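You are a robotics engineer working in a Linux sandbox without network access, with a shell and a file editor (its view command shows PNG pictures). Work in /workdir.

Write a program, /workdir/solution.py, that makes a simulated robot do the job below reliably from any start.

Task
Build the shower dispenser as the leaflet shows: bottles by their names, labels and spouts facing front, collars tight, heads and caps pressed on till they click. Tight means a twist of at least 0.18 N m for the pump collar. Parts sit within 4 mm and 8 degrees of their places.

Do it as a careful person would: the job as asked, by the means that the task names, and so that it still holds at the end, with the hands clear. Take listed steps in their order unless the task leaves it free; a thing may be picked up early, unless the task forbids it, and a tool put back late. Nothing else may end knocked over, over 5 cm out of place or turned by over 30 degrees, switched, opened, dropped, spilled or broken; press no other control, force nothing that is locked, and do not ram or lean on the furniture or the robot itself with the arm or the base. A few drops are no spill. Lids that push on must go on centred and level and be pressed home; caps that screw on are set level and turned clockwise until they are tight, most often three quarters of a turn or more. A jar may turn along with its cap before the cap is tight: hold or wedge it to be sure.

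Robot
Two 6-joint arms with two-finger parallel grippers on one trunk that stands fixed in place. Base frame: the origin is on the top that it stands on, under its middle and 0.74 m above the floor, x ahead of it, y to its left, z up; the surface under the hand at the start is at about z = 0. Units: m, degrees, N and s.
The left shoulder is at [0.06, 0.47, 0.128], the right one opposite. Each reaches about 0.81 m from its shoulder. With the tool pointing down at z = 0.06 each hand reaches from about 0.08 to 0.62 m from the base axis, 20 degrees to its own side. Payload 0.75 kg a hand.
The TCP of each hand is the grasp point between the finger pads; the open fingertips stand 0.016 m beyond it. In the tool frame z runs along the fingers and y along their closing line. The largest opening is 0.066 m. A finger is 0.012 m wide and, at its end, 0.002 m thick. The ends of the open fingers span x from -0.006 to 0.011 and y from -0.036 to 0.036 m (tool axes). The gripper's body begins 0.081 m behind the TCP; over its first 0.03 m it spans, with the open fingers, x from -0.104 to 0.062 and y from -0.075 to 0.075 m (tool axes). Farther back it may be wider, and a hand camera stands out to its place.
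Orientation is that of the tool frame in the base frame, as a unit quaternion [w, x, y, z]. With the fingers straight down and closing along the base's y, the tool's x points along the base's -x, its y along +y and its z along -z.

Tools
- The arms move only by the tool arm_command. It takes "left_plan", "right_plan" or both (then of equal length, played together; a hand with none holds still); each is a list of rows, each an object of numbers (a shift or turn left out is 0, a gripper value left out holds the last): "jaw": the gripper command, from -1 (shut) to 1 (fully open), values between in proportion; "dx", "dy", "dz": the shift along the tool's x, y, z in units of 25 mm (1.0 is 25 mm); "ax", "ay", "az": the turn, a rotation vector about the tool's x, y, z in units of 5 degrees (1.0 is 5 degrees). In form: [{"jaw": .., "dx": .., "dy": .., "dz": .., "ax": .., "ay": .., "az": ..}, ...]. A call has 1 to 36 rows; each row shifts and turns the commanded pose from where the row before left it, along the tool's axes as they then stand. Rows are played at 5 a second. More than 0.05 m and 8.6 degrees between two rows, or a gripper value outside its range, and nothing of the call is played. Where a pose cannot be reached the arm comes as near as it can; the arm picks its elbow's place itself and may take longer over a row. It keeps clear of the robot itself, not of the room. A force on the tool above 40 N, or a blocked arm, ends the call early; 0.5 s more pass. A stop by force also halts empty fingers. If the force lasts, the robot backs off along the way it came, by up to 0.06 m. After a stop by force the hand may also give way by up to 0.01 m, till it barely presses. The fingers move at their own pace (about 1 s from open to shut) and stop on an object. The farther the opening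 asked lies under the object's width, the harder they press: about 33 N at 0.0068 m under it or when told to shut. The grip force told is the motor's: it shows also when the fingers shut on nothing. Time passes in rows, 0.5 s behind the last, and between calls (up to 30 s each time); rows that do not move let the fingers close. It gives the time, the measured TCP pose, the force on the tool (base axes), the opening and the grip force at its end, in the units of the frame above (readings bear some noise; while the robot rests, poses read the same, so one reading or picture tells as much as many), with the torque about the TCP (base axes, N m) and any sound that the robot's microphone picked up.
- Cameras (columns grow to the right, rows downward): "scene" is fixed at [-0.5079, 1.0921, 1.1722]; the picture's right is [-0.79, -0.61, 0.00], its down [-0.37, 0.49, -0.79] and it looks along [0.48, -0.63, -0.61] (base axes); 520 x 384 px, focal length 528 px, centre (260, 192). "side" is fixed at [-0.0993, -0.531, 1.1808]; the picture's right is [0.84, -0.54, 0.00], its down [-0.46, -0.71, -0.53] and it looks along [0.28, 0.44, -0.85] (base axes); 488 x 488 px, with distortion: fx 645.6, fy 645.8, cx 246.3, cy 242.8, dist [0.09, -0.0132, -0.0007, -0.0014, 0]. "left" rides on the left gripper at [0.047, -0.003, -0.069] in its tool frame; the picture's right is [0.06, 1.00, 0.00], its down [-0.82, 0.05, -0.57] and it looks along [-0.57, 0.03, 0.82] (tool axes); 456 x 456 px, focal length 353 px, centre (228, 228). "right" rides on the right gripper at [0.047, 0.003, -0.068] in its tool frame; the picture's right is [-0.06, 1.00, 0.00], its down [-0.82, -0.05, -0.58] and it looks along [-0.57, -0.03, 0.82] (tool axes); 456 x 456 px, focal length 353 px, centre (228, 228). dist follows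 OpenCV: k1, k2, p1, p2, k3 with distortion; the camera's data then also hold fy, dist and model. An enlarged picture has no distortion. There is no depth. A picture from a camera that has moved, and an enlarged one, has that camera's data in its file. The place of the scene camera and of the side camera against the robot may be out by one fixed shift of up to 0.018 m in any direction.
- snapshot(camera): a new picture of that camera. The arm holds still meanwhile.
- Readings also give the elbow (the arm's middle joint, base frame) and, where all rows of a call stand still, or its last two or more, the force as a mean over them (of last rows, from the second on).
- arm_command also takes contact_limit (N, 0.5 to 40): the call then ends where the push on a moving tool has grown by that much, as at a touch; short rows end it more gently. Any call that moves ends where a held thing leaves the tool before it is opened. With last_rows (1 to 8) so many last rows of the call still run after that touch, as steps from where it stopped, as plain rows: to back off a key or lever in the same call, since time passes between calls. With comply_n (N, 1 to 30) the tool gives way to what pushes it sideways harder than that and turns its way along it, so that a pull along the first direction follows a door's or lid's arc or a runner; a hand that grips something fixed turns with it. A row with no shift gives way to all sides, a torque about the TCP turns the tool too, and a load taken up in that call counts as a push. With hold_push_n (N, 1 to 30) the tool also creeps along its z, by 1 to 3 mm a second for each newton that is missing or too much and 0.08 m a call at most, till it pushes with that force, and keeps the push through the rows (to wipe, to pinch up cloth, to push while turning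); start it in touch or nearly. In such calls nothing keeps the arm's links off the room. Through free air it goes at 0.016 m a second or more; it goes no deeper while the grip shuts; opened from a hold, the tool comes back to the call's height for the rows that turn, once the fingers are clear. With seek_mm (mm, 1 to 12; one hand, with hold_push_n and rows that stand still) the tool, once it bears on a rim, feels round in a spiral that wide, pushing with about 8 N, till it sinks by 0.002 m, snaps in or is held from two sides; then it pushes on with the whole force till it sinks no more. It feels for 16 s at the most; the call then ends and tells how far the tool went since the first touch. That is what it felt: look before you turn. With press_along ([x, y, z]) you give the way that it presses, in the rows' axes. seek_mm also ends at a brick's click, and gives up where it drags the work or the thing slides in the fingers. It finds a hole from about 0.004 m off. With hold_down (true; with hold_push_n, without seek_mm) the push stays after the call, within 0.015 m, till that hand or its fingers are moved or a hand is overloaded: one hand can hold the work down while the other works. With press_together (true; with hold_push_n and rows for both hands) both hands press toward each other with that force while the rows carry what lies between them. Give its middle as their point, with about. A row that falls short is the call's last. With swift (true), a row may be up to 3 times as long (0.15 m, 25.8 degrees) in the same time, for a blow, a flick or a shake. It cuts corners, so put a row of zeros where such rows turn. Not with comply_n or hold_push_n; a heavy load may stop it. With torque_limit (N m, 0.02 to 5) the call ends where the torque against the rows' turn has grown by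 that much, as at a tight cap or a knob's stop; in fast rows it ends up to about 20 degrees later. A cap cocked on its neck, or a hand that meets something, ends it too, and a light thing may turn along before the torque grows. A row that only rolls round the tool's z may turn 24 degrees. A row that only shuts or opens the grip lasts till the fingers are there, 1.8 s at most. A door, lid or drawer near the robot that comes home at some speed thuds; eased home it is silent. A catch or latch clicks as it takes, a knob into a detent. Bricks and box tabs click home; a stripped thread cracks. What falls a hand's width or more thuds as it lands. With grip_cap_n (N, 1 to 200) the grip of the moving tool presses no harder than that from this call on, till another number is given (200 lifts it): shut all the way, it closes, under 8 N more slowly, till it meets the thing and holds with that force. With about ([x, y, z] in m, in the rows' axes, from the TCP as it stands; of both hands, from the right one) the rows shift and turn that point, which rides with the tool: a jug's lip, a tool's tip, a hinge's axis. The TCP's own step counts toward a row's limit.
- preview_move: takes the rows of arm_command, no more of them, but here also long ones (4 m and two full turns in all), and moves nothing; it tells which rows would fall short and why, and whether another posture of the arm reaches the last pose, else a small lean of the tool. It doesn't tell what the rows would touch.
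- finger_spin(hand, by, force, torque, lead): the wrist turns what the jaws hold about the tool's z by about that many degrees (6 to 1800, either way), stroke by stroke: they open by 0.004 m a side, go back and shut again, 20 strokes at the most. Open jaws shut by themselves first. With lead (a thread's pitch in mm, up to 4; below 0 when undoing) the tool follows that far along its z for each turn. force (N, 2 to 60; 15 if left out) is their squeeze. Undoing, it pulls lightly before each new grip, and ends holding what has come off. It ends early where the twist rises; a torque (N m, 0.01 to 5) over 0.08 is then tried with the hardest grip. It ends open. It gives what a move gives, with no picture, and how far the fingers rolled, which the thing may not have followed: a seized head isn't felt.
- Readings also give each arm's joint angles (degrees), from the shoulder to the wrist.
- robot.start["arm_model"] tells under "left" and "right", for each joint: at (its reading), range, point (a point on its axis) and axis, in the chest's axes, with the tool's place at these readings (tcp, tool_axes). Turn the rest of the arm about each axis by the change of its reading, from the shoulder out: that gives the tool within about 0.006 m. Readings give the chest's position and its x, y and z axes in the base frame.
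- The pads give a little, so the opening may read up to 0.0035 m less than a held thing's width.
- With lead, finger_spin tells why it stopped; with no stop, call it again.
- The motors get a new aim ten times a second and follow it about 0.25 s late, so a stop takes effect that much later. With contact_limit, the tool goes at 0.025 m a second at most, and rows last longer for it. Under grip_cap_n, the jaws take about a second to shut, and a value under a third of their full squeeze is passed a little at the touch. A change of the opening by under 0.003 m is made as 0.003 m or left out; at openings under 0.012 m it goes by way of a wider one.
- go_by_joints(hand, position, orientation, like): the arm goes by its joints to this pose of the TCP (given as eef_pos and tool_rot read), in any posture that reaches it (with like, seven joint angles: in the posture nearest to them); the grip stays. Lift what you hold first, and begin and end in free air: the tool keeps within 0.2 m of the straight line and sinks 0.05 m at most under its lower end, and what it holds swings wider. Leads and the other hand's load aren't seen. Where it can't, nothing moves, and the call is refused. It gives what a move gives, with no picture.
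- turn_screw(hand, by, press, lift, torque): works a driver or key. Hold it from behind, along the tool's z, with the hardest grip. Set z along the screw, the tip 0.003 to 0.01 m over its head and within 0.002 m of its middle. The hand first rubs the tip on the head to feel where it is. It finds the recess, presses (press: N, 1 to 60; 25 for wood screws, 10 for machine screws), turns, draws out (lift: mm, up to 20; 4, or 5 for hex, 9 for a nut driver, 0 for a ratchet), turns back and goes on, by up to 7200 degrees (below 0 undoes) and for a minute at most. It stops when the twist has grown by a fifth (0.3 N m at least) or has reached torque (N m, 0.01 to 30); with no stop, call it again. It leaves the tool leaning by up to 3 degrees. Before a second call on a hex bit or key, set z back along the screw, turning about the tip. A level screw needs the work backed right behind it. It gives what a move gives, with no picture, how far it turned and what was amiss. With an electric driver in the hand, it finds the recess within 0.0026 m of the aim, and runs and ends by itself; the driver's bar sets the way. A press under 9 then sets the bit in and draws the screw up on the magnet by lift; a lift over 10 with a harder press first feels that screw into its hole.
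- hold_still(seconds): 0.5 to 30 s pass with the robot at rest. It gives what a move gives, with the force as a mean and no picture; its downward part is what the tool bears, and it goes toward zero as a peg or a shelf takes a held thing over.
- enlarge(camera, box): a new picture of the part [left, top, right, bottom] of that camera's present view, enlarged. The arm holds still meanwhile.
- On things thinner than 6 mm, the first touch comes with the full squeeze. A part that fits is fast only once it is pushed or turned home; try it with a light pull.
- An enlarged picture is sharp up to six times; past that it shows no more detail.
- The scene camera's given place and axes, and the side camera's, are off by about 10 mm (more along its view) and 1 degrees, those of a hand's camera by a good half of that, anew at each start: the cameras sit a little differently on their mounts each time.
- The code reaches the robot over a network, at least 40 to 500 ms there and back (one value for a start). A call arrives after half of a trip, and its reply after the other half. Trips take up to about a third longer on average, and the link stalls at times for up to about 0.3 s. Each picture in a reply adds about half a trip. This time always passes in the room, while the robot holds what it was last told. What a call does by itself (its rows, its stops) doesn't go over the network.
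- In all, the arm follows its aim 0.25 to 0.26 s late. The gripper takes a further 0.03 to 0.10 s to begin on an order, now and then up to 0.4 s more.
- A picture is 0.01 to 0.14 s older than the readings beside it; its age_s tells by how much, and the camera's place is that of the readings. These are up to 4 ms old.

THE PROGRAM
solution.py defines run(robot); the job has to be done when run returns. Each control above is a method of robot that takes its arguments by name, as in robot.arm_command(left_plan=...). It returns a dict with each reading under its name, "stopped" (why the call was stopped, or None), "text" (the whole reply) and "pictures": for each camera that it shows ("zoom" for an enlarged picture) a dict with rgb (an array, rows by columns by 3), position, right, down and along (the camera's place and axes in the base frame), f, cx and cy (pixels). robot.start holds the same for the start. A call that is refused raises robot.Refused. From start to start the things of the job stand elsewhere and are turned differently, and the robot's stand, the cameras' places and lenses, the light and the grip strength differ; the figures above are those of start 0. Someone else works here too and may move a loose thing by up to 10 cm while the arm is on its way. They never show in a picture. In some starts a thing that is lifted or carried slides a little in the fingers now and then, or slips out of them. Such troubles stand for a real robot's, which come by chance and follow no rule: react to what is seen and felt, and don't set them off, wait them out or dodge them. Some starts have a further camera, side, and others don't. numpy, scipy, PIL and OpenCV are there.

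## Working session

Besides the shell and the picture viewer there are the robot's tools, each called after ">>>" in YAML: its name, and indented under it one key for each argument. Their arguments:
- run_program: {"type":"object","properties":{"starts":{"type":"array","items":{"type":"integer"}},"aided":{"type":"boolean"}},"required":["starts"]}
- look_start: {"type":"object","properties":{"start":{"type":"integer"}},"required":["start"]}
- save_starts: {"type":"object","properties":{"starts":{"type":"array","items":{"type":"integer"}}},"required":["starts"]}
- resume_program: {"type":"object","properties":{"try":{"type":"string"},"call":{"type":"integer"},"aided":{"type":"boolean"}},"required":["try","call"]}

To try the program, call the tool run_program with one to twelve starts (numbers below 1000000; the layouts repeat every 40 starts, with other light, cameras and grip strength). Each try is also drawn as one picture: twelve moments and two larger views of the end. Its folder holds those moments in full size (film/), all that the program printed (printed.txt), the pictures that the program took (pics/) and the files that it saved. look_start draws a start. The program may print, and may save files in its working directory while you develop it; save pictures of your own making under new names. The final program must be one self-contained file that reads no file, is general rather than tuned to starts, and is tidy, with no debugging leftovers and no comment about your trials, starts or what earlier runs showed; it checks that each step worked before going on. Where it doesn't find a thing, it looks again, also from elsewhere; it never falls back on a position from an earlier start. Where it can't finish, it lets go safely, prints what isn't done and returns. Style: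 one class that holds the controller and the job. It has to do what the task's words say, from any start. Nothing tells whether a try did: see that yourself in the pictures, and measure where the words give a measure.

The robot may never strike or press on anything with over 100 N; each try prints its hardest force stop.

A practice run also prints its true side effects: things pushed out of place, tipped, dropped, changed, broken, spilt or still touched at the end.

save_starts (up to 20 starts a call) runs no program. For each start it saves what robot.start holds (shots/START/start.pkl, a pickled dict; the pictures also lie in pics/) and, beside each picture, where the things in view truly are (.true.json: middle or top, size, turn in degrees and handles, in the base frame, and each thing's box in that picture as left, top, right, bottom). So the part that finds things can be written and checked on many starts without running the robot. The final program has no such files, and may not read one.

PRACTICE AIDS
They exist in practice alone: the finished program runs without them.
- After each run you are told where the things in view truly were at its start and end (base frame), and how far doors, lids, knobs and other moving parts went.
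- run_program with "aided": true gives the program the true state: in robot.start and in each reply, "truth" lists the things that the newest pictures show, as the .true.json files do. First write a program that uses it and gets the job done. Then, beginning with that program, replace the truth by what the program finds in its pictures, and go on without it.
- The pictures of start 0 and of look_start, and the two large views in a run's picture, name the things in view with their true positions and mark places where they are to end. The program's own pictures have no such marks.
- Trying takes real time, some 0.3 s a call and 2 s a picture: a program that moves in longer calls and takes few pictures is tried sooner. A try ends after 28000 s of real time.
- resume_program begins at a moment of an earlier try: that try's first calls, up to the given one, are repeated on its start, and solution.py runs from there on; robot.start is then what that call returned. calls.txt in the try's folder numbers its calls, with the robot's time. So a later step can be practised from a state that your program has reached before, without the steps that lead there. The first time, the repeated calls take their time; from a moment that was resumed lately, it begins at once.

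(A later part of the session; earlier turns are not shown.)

```bash
cd /workdir && cat src/35_motion.py src/37_planning.py; cat dev/lg.sh dev/sv.py; cat solution.py; nproc; free -g
```

```text
# ------------------------------------------------------------------ motion

OPEN, JAW_ROOM = 0.066, 0.016
JITTER = np.array([0.06, 0.05, 0.08, 0.2, 0.2, 0.2])  # degrees of change that do not count as a move
# The robot stops solving for its joints once it is near; a shiver of the wrist makes it finish.
SHIVER = [{"az": 0.15}, {"az": -0.3}, {"az": 0.15}]
REST = [{"dz": 0.0}]
STIFFNESS = np.array([0.72, 4.0, 8.0, 1.0, 1.7, 0.3])  # N m per degree, for each joint


def make_arm(name, start):
    side = 1 if name == "left" else -1
    pose = read_pose(start, name)
    arm = Record(name=name, side=side, shoulder=np.array([0.06, 0.47 * side, 0.128]),
                 mount=inverse(pose) @ camera_frame(start["pictures"][name]), error=0 * ERROR_SPREAD,
                 sightings=[], direction=np.zeros(6), bias=np.zeros(6), opening=OPEN, held=None,
                 parked=False)
    arm.q = arm.command = backward(at(*-arm.shoulder) @ pose)
    return arm


def lead(q, direction):
    """Degrees by which each joint's command must lead it, against gravity and friction."""
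    upper, fore = np.sin(np.radians([q[1] + CRANK, q[1] + q[2]]))
    gravity = np.array([0, -1.0 * (upper + 0.6 * fore), -0.35 * fore, 0, 0, 0])
    return gravity + direction * [0.07, 0.62 + 0.5 * upper, 0.26, 0.03, 0.08, 0.0]


def outlook(arm, inward, radius, height, lean=0.0):
    """Posture with the arm swung inward by so many degrees and the hand looking outward."""
    swing = -arm.side * inward
    return backward(turn(2, swing) @ hand_pose((radius, 0, height - arm.shoulder[2]), 0, lean))


def straight(arm, start, end):
    """Postures that take the tool along a line."""
    step = untwist(inverse(start) @ end)
    count = 2 + int(norm(step[:3]) / 0.02)
    return [motor_angles(arm, start @ twist(step * t)) for t in np.linspace(0, 1, count)[1:]]


def paced(way, speed):
    """One posture per row along a way, easing in and out."""
    way = np.array(way)
    steps = np.diff(way, axis=0)
    effort = []
    for q, step in zip(way, steps):
        rates = [untwist(inverse(forward(q + t * step)) @ forward(q + (t + 0.01) * step)) * 100
                 for t in (0, 0.5, 1)]
        effort.append(max(max(norm(rate[:3]) * 5 / speed, norm(rate[3:]) / 0.11) for rate in rates))
    marks = np.cumsum([0] + effort)
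    count = int(marks[-1]) + 2
    pace = np.r_[0.5, np.ones(count - 2), 0.5]
    return np.array([np.interp(np.cumsum(pace) * marks[-1] / pace.sum(), marks, joint)
                     for joint in way.T]).T


def row(start, end):
    step = untwist(inverse(forward(start)) @ forward(end))
    values = np.r_[step[:3] / 0.025, np.degrees(step[3:]) / 5]
    return dict(zip(("dx", "dy", "dz", "ax", "ay", "az"), values.tolist()))


def gaze(arm, target, roll, lean, distance, lowest, aim=27):
    """A posture from which the camera sees target, aim degrees off the line of the fingers."""
    toward = bearing(target - arm.shoulder)
    sight = arm.mount[:3, 3] + distance * turn(1, -aim)[:3, 2]
    for more in range(0, 70, 3):
        pose = hand_pose(target, toward + roll, lean + more, toward) @ at(*-sight)
        pose[2, 3] = max(pose[2, 3], lowest)
        if within_reach(motor_angles(arm, pose)):
            return motor_angles(arm, pose)
    return None


# ---------------------------------------------------------------- planning

# Balls (x, y, z, radius in the tool's frame) that amply cover the hand's rail, cameras and wrist.
HAND_BALLS = np.array([*[(x, y, -0.1, 0.026) for x in (-0.012, 0.012) for y in np.linspace(-0.06, 0.06, 7)],
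                       (0.052, 0, -0.08, 0.022), (0.045, 0, -0.105, 0.026), (-0.045, 0, -0.12, 0.031),
                       (-0.08, 0, -0.12, 0.038), (0, 0, -0.15, 0.05), (0, 0, -0.2, 0.046)])
PADS = np.array([0.0033, 0, 0.0113])  # where the fingers hold a part, in the tool's frame


def grasp(kind, heading, lean):
    """The tool's pose in the frame of a part; at heading 0 the fingers close along its x."""
    pads = kind.tip + 0.005 * (math.cos(math.radians(lean)) + abs(math.sin(math.radians(lean))))
    return hand_pose((0, 0, pads), heading + 90, lean) @ at(*-PADS)


def arm_balls(arm, q, opening):
    """Balls that cover the forearm, the hand and its fingers, in the room."""
    balls = [HAND_BALLS]
    for side in (1, -1):
        tip, root = finger_corners(opening, side)
        balls += [np.c_[tip + t * (root - tip), np.zeros(4)] for t in (0, 0.2, 0.45, 0.7, 1)]
        balls += [[(0, side * (opening / 2 + 0.016), z, 0.024)] for z in (-0.05, -0.072)]
    balls = np.vstack(balls)
    balls[:, :3] = apply(tool_pose(arm, q), balls[:, :3])
    elbow = (stand_pose(arm, arm.error) @ elbow_pose(q + arm.error[OFFSETS]))[:3, 3]
    return np.vstack([balls, np.linspace(balls[len(HAND_BALLS) - 1], [*elbow, 0.046], 7)[1:]])


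def clearances(obstacles, balls):
    """For each set of balls, its least distance from the obstacles."""
    flat = np.reshape(balls, (-1, 4))
    gaps = np.ones(len(flat))
    for form, pose in obstacles:
        points = apply(inverse(pose), flat[:, :3])
        near = ((points > form.bounds[0] - 0.08) & (points < form.bounds[1] + 0.08)).all(1)
        gaps[near] = np.minimum(gaps[near], distance(form, points[near]) - flat[near, 3])
    return gaps.reshape(len(balls), -1).min(1) if len(balls) else gaps


def holds(arms, kind, pose, lift, obstacles):
    """The ways to hold a part that stands at pose and to lift it, the best of each sort.

    A part that is taken by a hold of one sort can be set down by any other of that sort.
    """
    found = []
    for arm, heading, lean in itertools.product(arms, kind.headings, range(-40, 41, 10)):
        if norm(pose[:2, 3] - arm.shoulder[:2]) < 0.75:
            tool = pose @ grasp(kind, heading, lean)
            low = motor_angles(arm, tool)
            if within_reach(low) and within_reach(high := motor_angles(arm, at(z=lift) @ tool)):
                strain = (max(0, 55 - high[2], low[2] - 140) / 30 + abs(low[3]) / 150
                          + max(0, 35 - low[4]) / 20 + max(0, abs(low[5]) - 130) / 60)
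                found.append(Record(arm=arm, heading=heading, lean=lean, q=low, cost=(lean / 30) ** 2 + strain))
    gaps = clearances(obstacles, [arm_balls(hold.arm, hold.q, kind.width + JAW_ROOM) for hold in found])
    for hold, gap in zip(found, gaps):
        hold.cost += (max(0, 0.008 - gap) / 0.004) ** 2 if gap > 0.001 else np.inf
    return {(hold.arm.name, hold.heading % kind.period, hold.lean): hold
            for hold in sorted(found, key=lambda hold: -hold.cost) if hold.cost < np.inf}


def pairs(first, second):
    """All pairs of holds of one sort with their cost, the cheapest first."""
    return sorted(((first[sort].cost + second[sort].cost, first[sort], second[sort])
                   for sort in first if sort in second), key=lambda pair: pair[0])


def free_spots(arms, kind, obstacles):
    """Poses in which a part could be put down on the table between the arms, the handiest first."""
    yaws = range(0, min(kind.period, 360), 45)
    spots = [at(x, y, 0, yaw) for x in np.arange(0.1, 0.45, 0.04) for y in np.arange(-0.32, 0.33, 0.04)
             for yaw in yaws]
    body = filling(kind.form, 0.008)
    gaps = clearances(obstacles, [np.c_[apply(spot, body), np.zeros(len(body))] for spot in spots])
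    ranks = [max(norm(spot[:2, 3] - arm.shoulder[:2]) for arm in arms) - 2 * min(gap, 0.06)
             for spot, gap in zip(spots, gaps)]
    return [spots[i] for i in np.argsort(ranks) if gaps[i] > 0.025]


def raised(arm, q, height):
    """Postures that take the tool straight up to a height, as far as the arm allows."""
    tool = tool_pose(arm, q)
    way = straight(arm, tool, at(z=max(height - tool[2, 3], 0)) @ tool)
    return [np.clip(posture, LOWEST, HIGHEST) for posture in way]


def route(arm, goal, obstacles):
    """A way from the arm's posture to another: up, across and down, clear of the obstacles."""
    load = np.zeros((0, 3))
    if arm.held:
        corners = np.linspace(*arm.held.kind.form.bounds, 5)
        load = apply(arm.held.in_hand, list(itertools.product(*corners.T)))
    hang = load[:, 2].max(initial=0.016)
    across = apart(tool_pose(arm, arm.q), tool_pose(arm, goal)) + 0.002 * abs(goal - arm.q)[3:].max()
    scored = []
    for height, tuck in itertools.product((0, 0.14, 0.2, 0.25, 0.3), (0, 0.5)):
        if height or across < 0.06:
            up, down = raised(arm, arm.q, height + hang), raised(arm, goal, height + hang)[::-1]
            middle = (up[-1] + down[0]) / 2
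            middle[[1, 2, 4]] += tuck * (outlook(arm, 0, 0.25, min(height + hang, 0.32)) - middle)[[1, 2, 4]]
            way = [*up, middle, *down, goal]
            steps = [*up, *np.linspace(up[-1], middle, 12), *np.linspace(middle, down[0], 12), *down]
            gaps = clearances(obstacles, [
                np.vstack([arm_balls(arm, q, arm.opening),
                           np.c_[apply(tool_pose(arm, q), load), np.zeros(len(load))]]) for q in steps])
            risk = ((0.03 - gaps[len(up):-len(down)]).clip(0) / 0.01) ** 2
            scored.append((risk.max() + 10 * (gaps.min() < 0.002) + 3 * height + tuck, way))
            if scored[-1][0] < 3 * height + tuck + 0.1:
                break
    return min(scored, key=lambda item: item[0])[1]
#!/bin/bash
# lg.sh RUN : notable lines
for d in /workdir/runs/$1_start${2:-*}; do echo "== $(basename $d)"; grep -E "TROUBLE|SEARCH|found|BLOCKED|SLID|RELAY|STOP|SHORT|HEARD|FAILED|DONE|CRASH|Error|real" $d/log.txt | grep -vE "HEARD snap|STOP.*(torque|twist)" | cut -c1-${W:-140} | head -${N:-14}; done
"""sv.py RUN(e.g. 030_4) cols size call|a-b|-N ... : marked shots by call number"""
from rig import *
run=rundir(sys.argv[1]); j=load(run+'/end.ck'); D=pickle.load(open(run+'/shots.pkl','rb')); ims=[]; S=[]
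for a in sys.argv[4:]:
    if a[0]=='-': S+=D[int(a):]
    else: r=[int(x) for x in a.split('-')]; S+=[d for d in D if r[0]<=d['n']<=r[-1]]
for d in S:
    v=fat(j,d); z=int(sys.argv[3])/v.rgb.shape[0]; im=draw(v,None,None,z,gamma=.8)
    for k,(form,rel) in enumerate(d.get('marks',[])):
        if not os.environ.get('RAW'): draw(v,form,v.pose@rel,z,im,[(0,255,0),(255,0,255),(0,255,255)][k%3])
    cv2.putText(im,'#%d'%d['n'],(4,14),0,.5,(0,0,255),1); ims.append(im)
sheet(ims,int(sys.argv[2]))
import sys; sys.path.insert(0,'/workdir/dev')
from rig import run
2
               total        used        free      shared  buff/cache   available
Mem:               3           0           3           0           0           3
Swap:              0           0           0
```

>>> run_program:
  starts: [0,1,2,3,4,5,6,7,8,9,10,11]
  aided: true

```text
start 0: the program ran to its end; ended at 2113 s after 1570 calls; force stops 0; side effects: none; picture: runs/032_start0/film.png
truly, at the start (base frame, m): lock bar middle [0.311, 0.341, 0.004], turned -95.0 degrees; drip grid middle [0.186, 0.314, 0.007], turned -82.0 degrees; shampoo dispenser bottle middle [0.391, 0.299, 0.056], turned 84.0 degrees; soap pump middle [0.478, -0.16, 0.074], turned -100.0 degrees; conditioner dispenser bottle middle [0.422, 0.369, 0.056], turned 12.0 degrees; soap pump middle [0.469, -0.21, 0.074], turned -100.0 degrees; shower gel dispenser bottle middle [0.393, 0.166, 0.056], turned -171.0 degrees; soap pump middle [0.46, -0.259, 0.074], turned -100.0 degrees; pump collar middle [0.313, -0.155, 0.008], turned -59.0 degrees; pump head middle [0.244, -0.125, 0.009], turned -80.0 degrees; pump collar middle [0.376, -0.187, 0.008], turned -70.0 degrees; pump head middle [0.107, -0.215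, 0.009], turned -121.0 degrees; pump collar middle [0.336, -0.307, 0.008], turned -54.0 degrees; pump head middle [0.203, -0.206, 0.009], turned -59.0 degrees; lock cap middle [0.147, 0.095, 0.008], turned -50.0 degrees; lock cap middle [0.157, -0.034, 0.008], turned -61.0 degrees
truly, at the end (base frame, m): lock bar middle [0.298, 0.048, 0.115], turned -93.0 degrees; drip grid middle [0.243, 0.051, 0.029], turned -93.0 degrees; shampoo dispenser bottle middle [0.302, 0.121, 0.078], turned -92.0 degrees; soap pump middle [0.303, 0.121, 0.1], turned -42.0 degrees; conditioner dispenser bottle middle [0.298, 0.049, 0.078], turned -93.0 degrees; soap pump middle [0.298, 0.049, 0.1], turned -79.0 degrees; shower gel dispenser bottle middle [0.294, -0.023, 0.078], turned -93.0 degrees; soap pump middle [0.295, -0.024, 0.1], turned -46.0 degrees; pump collar middle [0.302, 0.121, 0.131], turned -142.0 degrees; pump head middle [0.288, 0.121, 0.162], turned -92.0 degrees; pump collar middle [0.298, 0.049, 0.131], turned -35.0 degrees; pump head middle [0.28, -0.022, 0.162], turned -94.0 degrees; pump collar middle [0.294, -0.023, 0.131], turned 11.0 degrees; pump head middle [0.284, 0.047, 0.162], turned -83.0 degrees; lock cap middle [0.305, 0.161, 0.127], turned 8.0 degrees; lock cap middle [0.293, -0.064, 0.127], turned 161.0 degrees
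Trying again: the pump head could not be taken
DONE

start 1: the program ran to its end; ended at 1356 s after 1073 calls; force stops 0; side effects: none; picture: runs/032_start1/film.png
truly, at the start (base frame, m): lock bar middle [0.198, 0.236, 0.004], turned -102.0 degrees; drip grid middle [0.051, 0.223, 0.007], turned -77.0 degrees; shampoo dispenser bottle middle [0.304, 0.199, 0.056], turned 89.0 degrees; soap pump middle [0.38, -0.314, 0.074], turned -87.0 degrees; conditioner dispenser bottle middle [0.401, 0.252, 0.056], turned -5.0 degrees; soap pump middle [0.383, -0.364, 0.074], turned -87.0 degrees; shower gel dispenser bottle middle [0.321, 0.123, 0.056], turned -110.0 degrees; soap pump middle [0.385, -0.414, 0.074], turned -87.0 degrees; pump collar middle [0.257, -0.312, 0.008], turned -71.0 degrees; pump head middle [0.095, -0.275, 0.009], turned -112.0 degrees; pump collar middle [0.296, -0.376, 0.008], turned -103.0 degrees; pump head middle [0.171, -0.286, 0.009], turned -85.0 degrees; pump collar middle [0.247, -0.46, 0.008], turned -118.0 degrees; pump head middle [0.189, -0.365, 0.009], turned 144.0 degrees; lock cap middle [0.11, -0.068, 0.008], turned -63.0 degrees; lock cap middle [0.07, -0.157, 0.008], turned -33.0 degrees
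truly, at the end (base frame, m): lock bar middle [0.198, 0.236, 0.004], turned -102.0 degrees; drip grid middle [0.194, -0.101, 0.029], turned -90.0 degrees; shampoo dispenser bottle middle [0.304, 0.199, 0.056], turned 89.0 degrees; soap pump middle [0.38, -0.314, 0.074], turned -87.0 degrees; conditioner dispenser bottle middle [0.401, 0.252, 0.056], turned -5.0 degrees; soap pump middle [0.383, -0.364, 0.074], turned -87.0 degrees; shower gel dispenser bottle middle [0.105, 0.001, 0.056], turned 180.0 degrees; soap pump middle [0.385, -0.414, 0.074], turned -87.0 degrees; pump collar middle [0.257, -0.312, 0.008], turned -71.0 degrees; pump head middle [0.095, -0.275, 0.009], turned -112.0 degrees; pump collar middle [0.296, -0.376, 0.008], turned -103.0 degrees; pump head middle [0.171, -0.286, 0.009], turned -85.0 degrees; pump collar middle [0.247, -0.46, 0.008], turned -118.0 degrees; pump head middle [0.189, -0.365, 0.009], turned 144.0 degrees; lock cap middle [0.11, -0.068, 0.008], turned -63.0 degrees; lock cap middle [0.07, -0.157, 0.008], turned -33.0 degrees
Trying again: the shower gel bottle could not be taken
Trying again: the shower gel bottle could not be taken
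Trying again: the shower gel bottle could not be taken
Trying again: the shower gel bottle could not be taken
FAILED the shower gel bottle could not be taken

start 2: the program ran to its end; ended at 949 s after 546 calls; force stops 2, the hardest at 40 N; side effects: shower bar is still touched; shower lock2 is still touched; picture: runs/032_start2/film.png
truly, at the start (base frame, m): lock bar middle [0.475, 0.168, 0.004], turned -96.0 degrees; drip grid middle [0.231, 0.382, 0.007], turned -138.0 degrees; shampoo dispenser bottle middle [0.41, 0.371, 0.056], turned -85.0 degrees; soap pump middle [0.439, -0.088, 0.074], turned -78.0 degrees; conditioner dispenser bottle middle [0.445, 0.456, 0.056], turned -1.0 degrees; soap pump middle [0.449, -0.137, 0.074], turned -78.0 degrees; shower gel dispenser bottle middle [0.25, 0.248, 0.056], turned -118.0 degrees; soap pump middle [0.459, -0.186, 0.074], turned -78.0 degrees; pump collar middle [0.288, -0.129, 0.008], turned 75.0 degrees; pump head middle [0.159, -0.051, 0.009], turned -125.0 degrees; pump collar middle [0.357, -0.186, 0.008], turned -16.0 degrees; pump head middle [0.165, -0.178, 0.009], turned -110.0 degrees; pump collar middle [0.387, -0.265, 0.008], turned -92.0 degrees; pump head middle [0.302, -0.317, 0.009], turned -107.0 degrees; lock cap middle [0.087, 0.078, 0.008], turned 103.0 degrees; lock cap middle [0.155, 0.065, 0.008], turned 11.0 degrees
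truly, at the end (base frame, m): lock bar middle [0.299, 0.05, 0.115], turned -90.0 degrees; drip grid middle [0.245, 0.049, 0.029], turned 90.0 degrees; shampoo dispenser bottle middle [0.3, 0.122, 0.078], turned -93.0 degrees; soap pump middle [0.439, -0.088, 0.074], turned -78.0 degrees; conditioner dispenser bottle middle [0.3, 0.05, 0.078], turned -91.0 degrees; soap pump middle [0.449, -0.137, 0.074], turned -78.0 degrees; shower gel dispenser bottle middle [0.3, -0.023, 0.078], turned -90.0 degrees; soap pump middle [0.459, -0.186, 0.074], turned -78.0 degrees; pump collar middle [0.288, -0.129, 0.008], turned 75.0 degrees; pump head middle [0.159, -0.051, 0.009], turned -125.0 degrees; pump collar middle [0.357, -0.186, 0.008], turned -16.0 degrees; pump head middle [0.165, -0.178, 0.009], turned -110.0 degrees; pump collar middle [0.387, -0.265, 0.008], turned -92.0 degrees; pump head middle [0.302, -0.317, 0.009], turned -107.0 degrees; lock cap middle [0.087, 0.078, 0.008], turned 103.0 degrees; lock cap middle [0.299, 0.163, 0.128], turned 13.0 degrees
Trying again: the lock cap did not click
Trying again: the lock cap did not click
Trying again: the lock cap did not click
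Trying again: the lock cap did not click
FAILED the lock cap did not click

start 3: the program ran to its end; ended at 166 s after 67 calls; force stops 0; side effects: none; picture: runs/032_start3/film.png
truly, at the start (base frame, m): lock bar middle [0.185, 0.219, 0.004], turned -8.0 degrees; drip grid middle [0.487, 0.148, 0.007], turned -109.0 degrees; shampoo dispenser bottle middle [0.362, 0.223, 0.056], turned 77.0 degrees; soap pump middle [0.477, -0.136, 0.074], turned -89.0 degrees; conditioner dispenser bottle middle [0.295, 0.356, 0.056], turned -41.0 degrees; soap pump middle [0.477, -0.186, 0.074], turned -89.0 degrees; shower gel dispenser bottle middle [0.395, 0.131, 0.056], turned -55.0 degrees; soap pump middle [0.478, -0.236, 0.074], turned -89.0 degrees; pump collar middle [0.38, -0.192, 0.008], turned -105.0 degrees; pump head middle [0.105, -0.091, 0.009], turned -97.0 degrees; pump collar middle [0.296, -0.244, 0.008], turned -96.0 degrees; pump head middle [0.183, -0.194, 0.009], turned -46.0 degrees; pump collar middle [0.374, -0.342, 0.008], turned -121.0 degrees; pump head middle [0.296, -0.353, 0.009], turned -87.0 degrees; lock cap middle [0.189, 0.055, 0.008], turned 82.0 degrees; lock cap middle [0.245, -0.172, 0.008], turned 82.0 degrees
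truly, at the end (base frame, m): lock bar middle [0.185, 0.219, 0.004], turned -8.0 degrees; drip grid middle [0.487, 0.148, 0.007], turned -109.0 degrees; shampoo dispenser bottle middle [0.362, 0.223, 0.056], turned 77.0 degrees; soap pump middle [0.477, -0.136, 0.074], turned -89.0 degrees; conditioner dispenser bottle middle [0.295, 0.356, 0.056], turned -41.0 degrees; soap pump middle [0.477, -0.186, 0.074], turned -89.0 degrees; shower gel dispenser bottle middle [0.395, 0.131, 0.056], turned -55.0 degrees; soap pump middle [0.478, -0.236, 0.074], turned -89.0 degrees; pump collar middle [0.38, -0.192, 0.008], turned -105.0 degrees; pump head middle [0.105, -0.091, 0.009], turned -97.0 degrees; pump collar middle [0.296, -0.244, 0.008], turned -96.0 degrees; pump head middle [0.183, -0.194, 0.009], turned -46.0 degrees; pump collar middle [0.374, -0.342, 0.008], turned -121.0 degrees; pump head middle [0.296, -0.353, 0.009], turned -87.0 degrees; lock cap middle [0.189, 0.055, 0.008], turned 82.0 degrees; lock cap middle [0.245, -0.172, 0.008], turned 82.0 degrees
CRASH

start 4: the program ran to its end; ended at 909 s after 536 calls; force stops 1, the hardest at 40 N; side effects: shower bar is still touched; shower lock2 is still touched; picture: runs/032_start4/film.png
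truly, at the start (base frame, m): lock bar middle [0.261, 0.381, 0.004], turned -92.0 degrees; drip grid middle [0.005, 0.242, 0.007], turned -161.0 degrees; shampoo dispenser bottle middle [0.347, 0.355, 0.056], turned -101.0 degrees; soap pump middle [0.421, -0.157, 0.074], turned -117.0 degrees; conditioner dispenser bottle middle [0.349, 0.451, 0.056], turned -115.0 degrees; soap pump middle [0.398, -0.202, 0.074], turned -117.0 degrees; shower gel dispenser bottle middle [0.349, 0.171, 0.056], turned -32.0 degrees; soap pump middle [0.375, -0.246, 0.074], turned -117.0 degrees; pump collar middle [0.334, -0.062, 0.008], turned -26.0 degrees; pump head middle [0.091, 0.034, 0.009], turned 28.0 degrees; pump collar middle [0.265, -0.152, 0.008], turned -108.0 degrees; pump head middle [0.186, -0.147, 0.009], turned -148.0 degrees; pump collar middle [0.275, -0.228, 0.008], turned -83.0 degrees; pump head middle [0.059, -0.143, 0.009], turned -63.0 degrees; lock cap middle [0.087, 0.116, 0.008], turned -57.0 degrees; lock cap middle [0.139, -0.078, 0.008], turned 60.0 degrees
truly, at the end (base frame, m): lock bar middle [0.251, 0.099, 0.115], turned -90.0 degrees; drip grid middle [0.194, 0.101, 0.029], turned -90.0 degrees; shampoo dispenser bottle middle [0.25, 0.172, 0.078], turned -90.0 degrees; soap pump middle [0.421, -0.157, 0.074], turned -117.0 degrees; conditioner dispenser bottle middle [0.25, 0.1, 0.078], turned -89.0 degrees; soap pump middle [0.398, -0.202, 0.074], turned -117.0 degrees; shower gel dispenser bottle middle [0.251, 0.027, 0.078], turned -90.0 degrees; soap pump middle [0.375, -0.246, 0.074], turned -117.0 degrees; pump collar middle [0.334, -0.062, 0.008], turned -26.0 degrees; pump head middle [0.091, 0.034, 0.009], turned 28.0 degrees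; pump collar middle [0.265, -0.152, 0.008], turned -108.0 degrees; pump head middle [0.186, -0.147, 0.009], turned -148.0 degrees; pump collar middle [0.275, -0.228, 0.008], turned -83.0 degrees; pump head middle [0.059, -0.143, 0.009], turned -63.0 degrees; lock cap middle [0.25, 0.213, 0.127], turned 47.0 degrees; lock cap middle [0.25, -0.014, 0.128], turned 141.0 degrees
Trying again: the lock cap did not click
Trying again: the lock cap did not click
Trying again: the lock cap did not click
Trying again: the lock cap did not click
Trying again: the lock cap did not click
CRASH

start 5: the program ran to its end; ended at 1108 s after 592 calls; force stops 0; side effects: none; picture: runs/032_start5/film.png
truly, at the start (base frame, m): lock bar middle [0.21, 0.441, 0.004], turned -74.0 degrees; drip grid middle [0.134, 0.238, 0.007], turned -166.0 degrees; shampoo dispenser bottle middle [0.548, 0.259, 0.056], turned 73.0 degrees; soap pump middle [0.413, -0.1, 0.074], turned -60.0 degrees; conditioner dispenser bottle middle [0.411, 0.336, 0.056], turned -178.0 degrees; soap pump middle [0.438, -0.144, 0.074], turned -60.0 degrees; shower gel dispenser bottle middle [0.435, 0.19, 0.056], turned -162.0 degrees; soap pump middle [0.462, -0.187, 0.074], turned -60.0 degrees; pump collar middle [0.285, -0.119, 0.008], turned -81.0 degrees; pump head middle [0.179, -0.093, 0.009], turned -67.0 degrees; pump collar middle [0.321, -0.229, 0.008], turned -107.0 degrees; pump head middle [0.18, -0.172, 0.009], turned -60.0 degrees; pump collar middle [0.302, -0.294, 0.008], turned -80.0 degrees; pump head middle [0.15, -0.27, 0.009], turned -97.0 degrees; lock cap middle [0.129, 0.159, 0.008], turned 23.0 degrees; lock cap middle [0.176, 0.043, 0.008], turned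 150.0 degrees
truly, at the end (base frame, m): lock bar middle [0.3, 0.049, 0.115], turned 90.0 degrees; drip grid middle [0.244, -0.021, 0.033], turned 90.0 degrees; shampoo dispenser bottle middle [0.3, 0.122, 0.078], turned -88.0 degrees; soap pump middle [0.413, -0.1, 0.074], turned -60.0 degrees; conditioner dispenser bottle middle [0.3, 0.05, 0.078], turned -88.0 degrees; soap pump middle [0.438, -0.144, 0.074], turned -60.0 degrees; shower gel dispenser bottle middle [0.301, -0.023, 0.078], turned -90.0 degrees; soap pump middle [0.462, -0.187, 0.074], turned -60.0 degrees; pump collar middle [0.285, -0.119, 0.008], turned -81.0 degrees; pump head middle [0.179, -0.093, 0.009], turned -67.0 degrees; pump collar middle [0.321, -0.229, 0.008], turned -107.0 degrees; pump head middle [0.18, -0.172, 0.009], turned -60.0 degrees; pump collar middle [0.302, -0.294, 0.008], turned -80.0 degrees; pump head middle [0.15, -0.27, 0.009], turned -97.0 degrees; lock cap middle [0.129, 0.159, 0.008], turned 23.0 degrees; lock cap middle [0.176, 0.043, 0.008], turned 150.0 degrees
Trying again: the lock cap could not be taken
Trying again: the lock cap could not be taken
Trying again: the lock cap could not be taken
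Trying again: the lock cap could not be taken
FAILED the lock cap could not be taken

start 6: the program ran to its end; ended at 223 s after 117 calls; force stops 0; side effects: shower gel is still touched; picture: runs/032_start6/film.png
truly, at the start (base frame, m): lock bar middle [0.393, 0.443, 0.004], turned 1.0 degrees; drip grid middle [0.153, 0.288, 0.007], turned -25.0 degrees; shampoo dispenser bottle middle [0.334, 0.151, 0.056], turned 90.0 degrees; soap pump middle [0.411, -0.326, 0.074], turned -92.0 degrees; conditioner dispenser bottle middle [0.338, 0.275, 0.056], turned -73.0 degrees; soap pump middle [0.409, -0.375, 0.074], turned -92.0 degrees; shower gel dispenser bottle middle [0.387, 0.041, 0.056], turned -2.0 degrees; soap pump middle [0.408, -0.425, 0.074], turned -92.0 degrees; pump collar middle [0.392, -0.137, 0.008], turned -100.0 degrees; pump head middle [0.187, -0.239, 0.009], turned 117.0 degrees; pump collar middle [0.295, -0.324, 0.008], turned -103.0 degrees; pump head middle [0.173, -0.342, 0.009], turned -83.0 degrees; pump collar middle [0.287, -0.414, 0.008], turned 100.0 degrees; pump head middle [0.098, -0.347, 0.009], turned -50.0 degrees; lock cap middle [0.18, -0.082, 0.008], turned -128.0 degrees; lock cap middle [0.134, -0.182, 0.008], turned 30.0 degrees
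truly, at the end (base frame, m): lock bar middle [0.393, 0.443, 0.004], turned 1.0 degrees; drip grid middle [0.245, -0.05, 0.029], turned -91.0 degrees; shampoo dispenser bottle middle [0.334, 0.151, 0.056], turned 90.0 degrees; soap pump middle [0.411, -0.326, 0.074], turned -92.0 degrees; conditioner dispenser bottle middle [0.338, 0.275, 0.056], turned -73.0 degrees; soap pump middle [0.409, -0.375, 0.074], turned -92.0 degrees; shower gel dispenser bottle middle [0.174, 0.06, 0.269], turned 168.0 degrees; soap pump middle [0.408, -0.425, 0.074], turned -92.0 degrees; pump collar middle [0.392, -0.137, 0.008], turned -100.0 degrees; pump head middle [0.187, -0.239, 0.009], turned 117.0 degrees; pump collar middle [0.295, -0.324, 0.008], turned -103.0 degrees; pump head middle [0.173, -0.342, 0.009], turned -83.0 degrees; pump collar middle [0.287, -0.414, 0.008], turned 100.0 degrees; pump head middle [0.098, -0.347, 0.009], turned -50.0 degrees; lock cap middle [0.18, -0.082, 0.008], turned -128.0 degrees; lock cap middle [0.134, -0.182, 0.008], turned 30.0 degrees
CRASH

start 7: the program ran to its end; ended at 181 s after 83 calls; force stops 0; side effects: shower grid is still touched; picture: runs/032_start7/film.png
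truly, at the start (base frame, m): lock bar middle [0.194, 0.254, 0.004], turned -62.0 degrees; drip grid middle [0.11, 0.084, 0.007], turned 4.0 degrees; shampoo dispenser bottle middle [0.484, 0.205, 0.056], turned -107.0 degrees; soap pump middle [0.416, -0.199, 0.074], turned -59.0 degrees; conditioner dispenser bottle middle [0.377, 0.426, 0.056], turned -139.0 degrees; soap pump middle [0.442, -0.242, 0.074], turned -59.0 degrees; shower gel dispenser bottle middle [0.467, -0.038, 0.056], turned 56.0 degrees; soap pump middle [0.468, -0.285, 0.074], turned -59.0 degrees; pump collar middle [0.297, -0.224, 0.008], turned -108.0 degrees; pump head middle [0.143, -0.2, 0.009], turned 125.0 degrees; pump collar middle [0.299, -0.284, 0.008], turned -91.0 degrees; pump head middle [0.216, -0.226, 0.009], turned -84.0 degrees; pump collar middle [0.318, -0.394, 0.008], turned -82.0 degrees; pump head middle [0.097, -0.339, 0.009], turned -95.0 degrees; lock cap middle [0.097, -0.014, 0.008], turned 131.0 degrees; lock cap middle [0.184, -0.081, 0.008], turned 33.0 degrees
truly, at the end (base frame, m): lock bar middle [0.194, 0.254, 0.004], turned -62.0 degrees; drip grid middle [0.11, 0.082, 0.029], turned 4.0 degrees; shampoo dispenser bottle middle [0.484, 0.205, 0.056], turned -107.0 degrees; soap pump middle [0.416, -0.199, 0.074], turned -59.0 degrees; conditioner dispenser bottle middle [0.377, 0.426, 0.056], turned -139.0 degrees; soap pump middle [0.442, -0.242, 0.074], turned -59.0 degrees; shower gel dispenser bottle middle [0.467, -0.038, 0.056], turned 56.0 degrees; soap pump middle [0.468, -0.285, 0.074], turned -59.0 degrees; pump collar middle [0.297, -0.224, 0.008], turned -108.0 degrees; pump head middle [0.143, -0.2, 0.009], turned 125.0 degrees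; pump collar middle [0.299, -0.284, 0.008], turned -91.0 degrees; pump head middle [0.216, -0.226, 0.009], turned -84.0 degrees; pump collar middle [0.318, -0.394, 0.008], turned -82.0 degrees; pump head middle [0.097, -0.339, 0.009], turned -95.0 degrees; lock cap middle [0.097, -0.014, 0.008], turned 131.0 degrees; lock cap middle [0.184, -0.081, 0.008], turned 33.0 degrees
CRASH

start 8: the program ran to its end; ended at 1111 s after 593 calls; force stops 0; side effects: none; picture: runs/032_start8/film.png
truly, at the start (base frame, m): lock bar middle [0.27, 0.337, 0.004], turned 98.0 degrees; drip grid middle [0.089, 0.202, 0.007], turned -104.0 degrees; shampoo dispenser bottle middle [0.44, 0.315, 0.056], turned -54.0 degrees; soap pump middle [0.467, -0.193, 0.074], turned -87.0 degrees; conditioner dispenser bottle middle [0.454, 0.449, 0.056], turned -144.0 degrees; soap pump middle [0.469, -0.243, 0.074], turned -87.0 degrees; shower gel dispenser bottle middle [0.431, 0.211, 0.056], turned -100.0 degrees; soap pump middle [0.472, -0.293, 0.074], turned -87.0 degrees; pump collar middle [0.345, -0.114, 0.008], turned -97.0 degrees; pump head middle [0.144, -0.117, 0.009], turned 41.0 degrees; pump collar middle [0.37, -0.219, 0.008], turned -78.0 degrees; pump head middle [0.309, -0.233, 0.009], turned -92.0 degrees; pump collar middle [0.35, -0.317, 0.008], turned -89.0 degrees; pump head middle [0.194, -0.345, 0.009], turned -142.0 degrees; lock cap middle [0.175, -0.029, 0.008], turned -76.0 degrees; lock cap middle [0.139, 0.04, 0.008], turned -85.0 degrees
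truly, at the end (base frame, m): lock bar middle [0.302, 0.05, 0.115], turned -90.0 degrees; drip grid middle [0.245, 0.051, 0.029], turned -91.0 degrees; shampoo dispenser bottle middle [0.302, 0.123, 0.078], turned -91.0 degrees; soap pump middle [0.467, -0.193, 0.074], turned -87.0 degrees; conditioner dispenser bottle middle [0.301, 0.051, 0.078], turned -90.0 degrees; soap pump middle [0.469, -0.243, 0.074], turned -87.0 degrees; shower gel dispenser bottle middle [0.3, -0.021, 0.078], turned -91.0 degrees; soap pump middle [0.472, -0.293, 0.074], turned -87.0 degrees; pump collar middle [0.345, -0.114, 0.008], turned -97.0 degrees; pump head middle [0.144, -0.117, 0.009], turned 41.0 degrees; pump collar middle [0.37, -0.219, 0.008], turned -78.0 degrees; pump head middle [0.309, -0.233, 0.009], turned -92.0 degrees; pump collar middle [0.35, -0.317, 0.008], turned -89.0 degrees; pump head middle [0.194, -0.345, 0.009], turned -142.0 degrees; lock cap middle [0.175, -0.029, 0.008], turned -76.0 degrees; lock cap middle [0.256, 0.322, 0.008], turned -80.0 degrees
Trying again: the lock cap did not click
Trying again: the lock cap could not be taken
Trying again: the lock cap could not be taken
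Trying again: the lock cap could not be taken
FAILED the lock cap could not be taken

start 9: the program ran to its end; ended at 467 s after 259 calls; force stops 0; side effects: none; picture: runs/032_start9/film.png
truly, at the start (base frame, m): lock bar middle [0.464, 0.321, 0.004], turned -95.0 degrees; drip grid middle [0.244, 0.269, 0.007], turned 49.0 degrees; shampoo dispenser bottle middle [0.365, 0.311, 0.056], turned 21.0 degrees; soap pump middle [0.42, -0.273, 0.074], turned -97.0 degrees; conditioner dispenser bottle middle [0.378, 0.474, 0.056], turned -52.0 degrees; soap pump middle [0.414, -0.323, 0.074], turned -97.0 degrees; shower gel dispenser bottle middle [0.455, 0.11, 0.056], turned -81.0 degrees; soap pump middle [0.408, -0.372, 0.074], turned -97.0 degrees; pump collar middle [0.168, -0.09, 0.008], turned -134.0 degrees; pump head middle [0.142, -0.164, 0.009], turned 120.0 degrees; pump collar middle [0.297, -0.17, 0.008], turned -53.0 degrees; pump head middle [0.214, -0.227, 0.009], turned -85.0 degrees; pump collar middle [0.297, -0.294, 0.008], turned -85.0 degrees; pump head middle [0.302, -0.228, 0.009], turned -96.0 degrees; lock cap middle [0.153, -0.003, 0.008], turned -28.0 degrees; lock cap middle [0.192, -0.041, 0.008], turned -97.0 degrees
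truly, at the end (base frame, m): lock bar middle [0.303, 0.0, 0.115], turned 88.0 degrees; drip grid middle [0.246, 0.001, 0.029], turned -91.0 degrees; shampoo dispenser bottle middle [0.304, 0.072, 0.078], turned -92.0 degrees; soap pump middle [0.42, -0.273, 0.074], turned -97.0 degrees; conditioner dispenser bottle middle [0.303, 0.0, 0.078], turned -91.0 degrees; soap pump middle [0.414, -0.323, 0.074], turned -97.0 degrees; shower gel dispenser bottle middle [0.301, -0.072, 0.078], turned -91.0 degrees; soap pump middle [0.408, -0.372, 0.074], turned -97.0 degrees; pump collar middle [0.168, -0.09, 0.008], turned -134.0 degrees; pump head middle [0.142, -0.164, 0.009], turned 120.0 degrees; pump collar middle [0.297, -0.17, 0.008], turned -53.0 degrees; pump head middle [0.214, -0.227, 0.009], turned -85.0 degrees; pump collar middle [0.297, -0.294, 0.008], turned -85.0 degrees; pump head middle [0.302, -0.228, 0.009], turned -96.0 degrees; lock cap middle [0.153, -0.003, 0.008], turned -28.0 degrees; lock cap middle [0.192, -0.041, 0.008], turned -97.0 degrees
CRASH

start 10: the program ran to its end; ended at 185 s after 80 calls; force stops 0; side effects: shower grid is still touched; picture: runs/032_start10/film.png
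truly, at the start (base frame, m): lock bar middle [0.313, 0.382, 0.004], turned -94.0 degrees; drip grid middle [0.159, 0.215, 0.007], turned 107.0 degrees; shampoo dispenser bottle middle [0.423, 0.269, 0.056], turned -52.0 degrees; soap pump middle [0.411, -0.345, 0.074], turned -97.0 degrees; conditioner dispenser bottle middle [0.508, 0.269, 0.056], turned 46.0 degrees; soap pump middle [0.405, -0.395, 0.074], turned -97.0 degrees; shower gel dispenser bottle middle [0.425, 0.113, 0.056], turned -70.0 degrees; soap pump middle [0.399, -0.444, 0.074], turned -97.0 degrees; pump collar middle [0.384, -0.184, 0.008], turned -57.0 degrees; pump head middle [0.336, -0.251, 0.009], turned -64.0 degrees; pump collar middle [0.414, -0.268, 0.008], turned -62.0 degrees; pump head middle [0.184, -0.226, 0.009], turned 127.0 degrees; pump collar middle [0.313, -0.379, 0.008], turned -119.0 degrees; pump head middle [0.215, -0.403, 0.009], turned -79.0 degrees; lock cap middle [0.11, -0.026, 0.008], turned 152.0 degrees; lock cap middle [0.134, -0.072, 0.008], turned -69.0 degrees
truly, at the end (base frame, m): lock bar middle [0.313, 0.382, 0.004], turned -94.0 degrees; drip grid middle [0.159, 0.214, 0.031], turned 107.0 degrees; shampoo dispenser bottle middle [0.423, 0.269, 0.056], turned -52.0 degrees; soap pump middle [0.411, -0.345, 0.074], turned -97.0 degrees; conditioner dispenser bottle middle [0.508, 0.269, 0.056], turned 46.0 degrees; soap pump middle [0.405, -0.395, 0.074], turned -97.0 degrees; shower gel dispenser bottle middle [0.425, 0.113, 0.056], turned -70.0 degrees; soap pump middle [0.399, -0.444, 0.074], turned -97.0 degrees; pump collar middle [0.384, -0.184, 0.008], turned -57.0 degrees; pump head middle [0.336, -0.251, 0.009], turned -64.0 degrees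; pump collar middle [0.414, -0.268, 0.008], turned -62.0 degrees; pump head middle [0.184, -0.226, 0.009], turned 127.0 degrees; pump collar middle [0.313, -0.379, 0.008], turned -119.0 degrees; pump head middle [0.215, -0.403, 0.009], turned -79.0 degrees; lock cap middle [0.11, -0.026, 0.008], turned 152.0 degrees; lock cap middle [0.134, -0.072, 0.008], turned -69.0 degrees
CRASH

start 11: the program ran to its end; ended at 584 s after 321 calls; force stops 0; side effects: shower bar is still touched; shower lock1 is still touched; picture: runs/032_start11/film.png
truly, at the start (base frame, m): lock bar middle [0.186, 0.247, 0.004], turned -84.0 degrees; drip grid middle [-0.011, 0.256, 0.007], turned -55.0 degrees; shampoo dispenser bottle middle [0.287, 0.253, 0.056], turned -11.0 degrees; soap pump middle [0.333, -0.243, 0.074], turned -91.0 degrees; conditioner dispenser bottle middle [0.399, 0.367, 0.056], turned 46.0 degrees; soap pump middle [0.332, -0.293, 0.074], turned -91.0 degrees; shower gel dispenser bottle middle [0.327, -0.013, 0.056], turned 171.0 degrees; soap pump middle [0.331, -0.343, 0.074], turned -91.0 degrees; pump collar middle [0.243, -0.262, 0.008], turned -99.0 degrees; pump head middle [0.164, -0.254, 0.009], turned 25.0 degrees; pump collar middle [0.199, -0.328, 0.008], turned -113.0 degrees; pump head middle [0.029, -0.231, 0.009], turned 43.0 degrees; pump collar middle [0.241, -0.388, 0.008], turned -64.0 degrees; lock cap middle [0.083, 0.014, 0.008], turned 19.0 degrees; glass cleaner trigger middle [0.535, 0.553, 0.225], turned to -0.0 degrees (shut 0.0, open 20.0); pump stand middle [0.332, -0.293, 0.054], turned -91.0 degrees
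truly, at the end (base frame, m): lock bar middle [0.201, -0.051, 0.115], turned 89.0 degrees; drip grid middle [0.144, -0.049, 0.029], turned -91.0 degrees; shampoo dispenser bottle middle [0.202, 0.022, 0.078], turned -92.0 degrees; soap pump middle [0.333, -0.243, 0.074], turned -91.0 degrees; conditioner dispenser bottle middle [0.202, -0.049, 0.078], turned -90.0 degrees; soap pump middle [0.332, -0.293, 0.074], turned -91.0 degrees; shower gel dispenser bottle middle [0.2, -0.121, 0.078], turned -91.0 degrees; soap pump middle [0.331, -0.343, 0.074], turned -91.0 degrees; pump collar middle [0.243, -0.262, 0.008], turned -99.0 degrees; pump head middle [0.164, -0.254, 0.009], turned 25.0 degrees; pump collar middle [0.199, -0.328, 0.008], turned -113.0 degrees; pump head middle [0.029, -0.231, 0.009], turned 43.0 degrees; pump collar middle [0.241, -0.388, 0.008], turned -64.0 degrees; lock cap middle [0.202, 0.064, 0.128], turned 165.0 degrees; dispenser base middle [0.181, -0.05, 0.065], turned -91.0 degrees; pump stand middle [0.332, -0.293, 0.054], turned -91.0 degrees
truly, parts that move: glass cleaner trigger turns from 0 (shut) to 20 (open) degrees: -0 at the start, -0 to -0 on the way, -0 at the end
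Trying again: the lock cap did not click
CRASH
```

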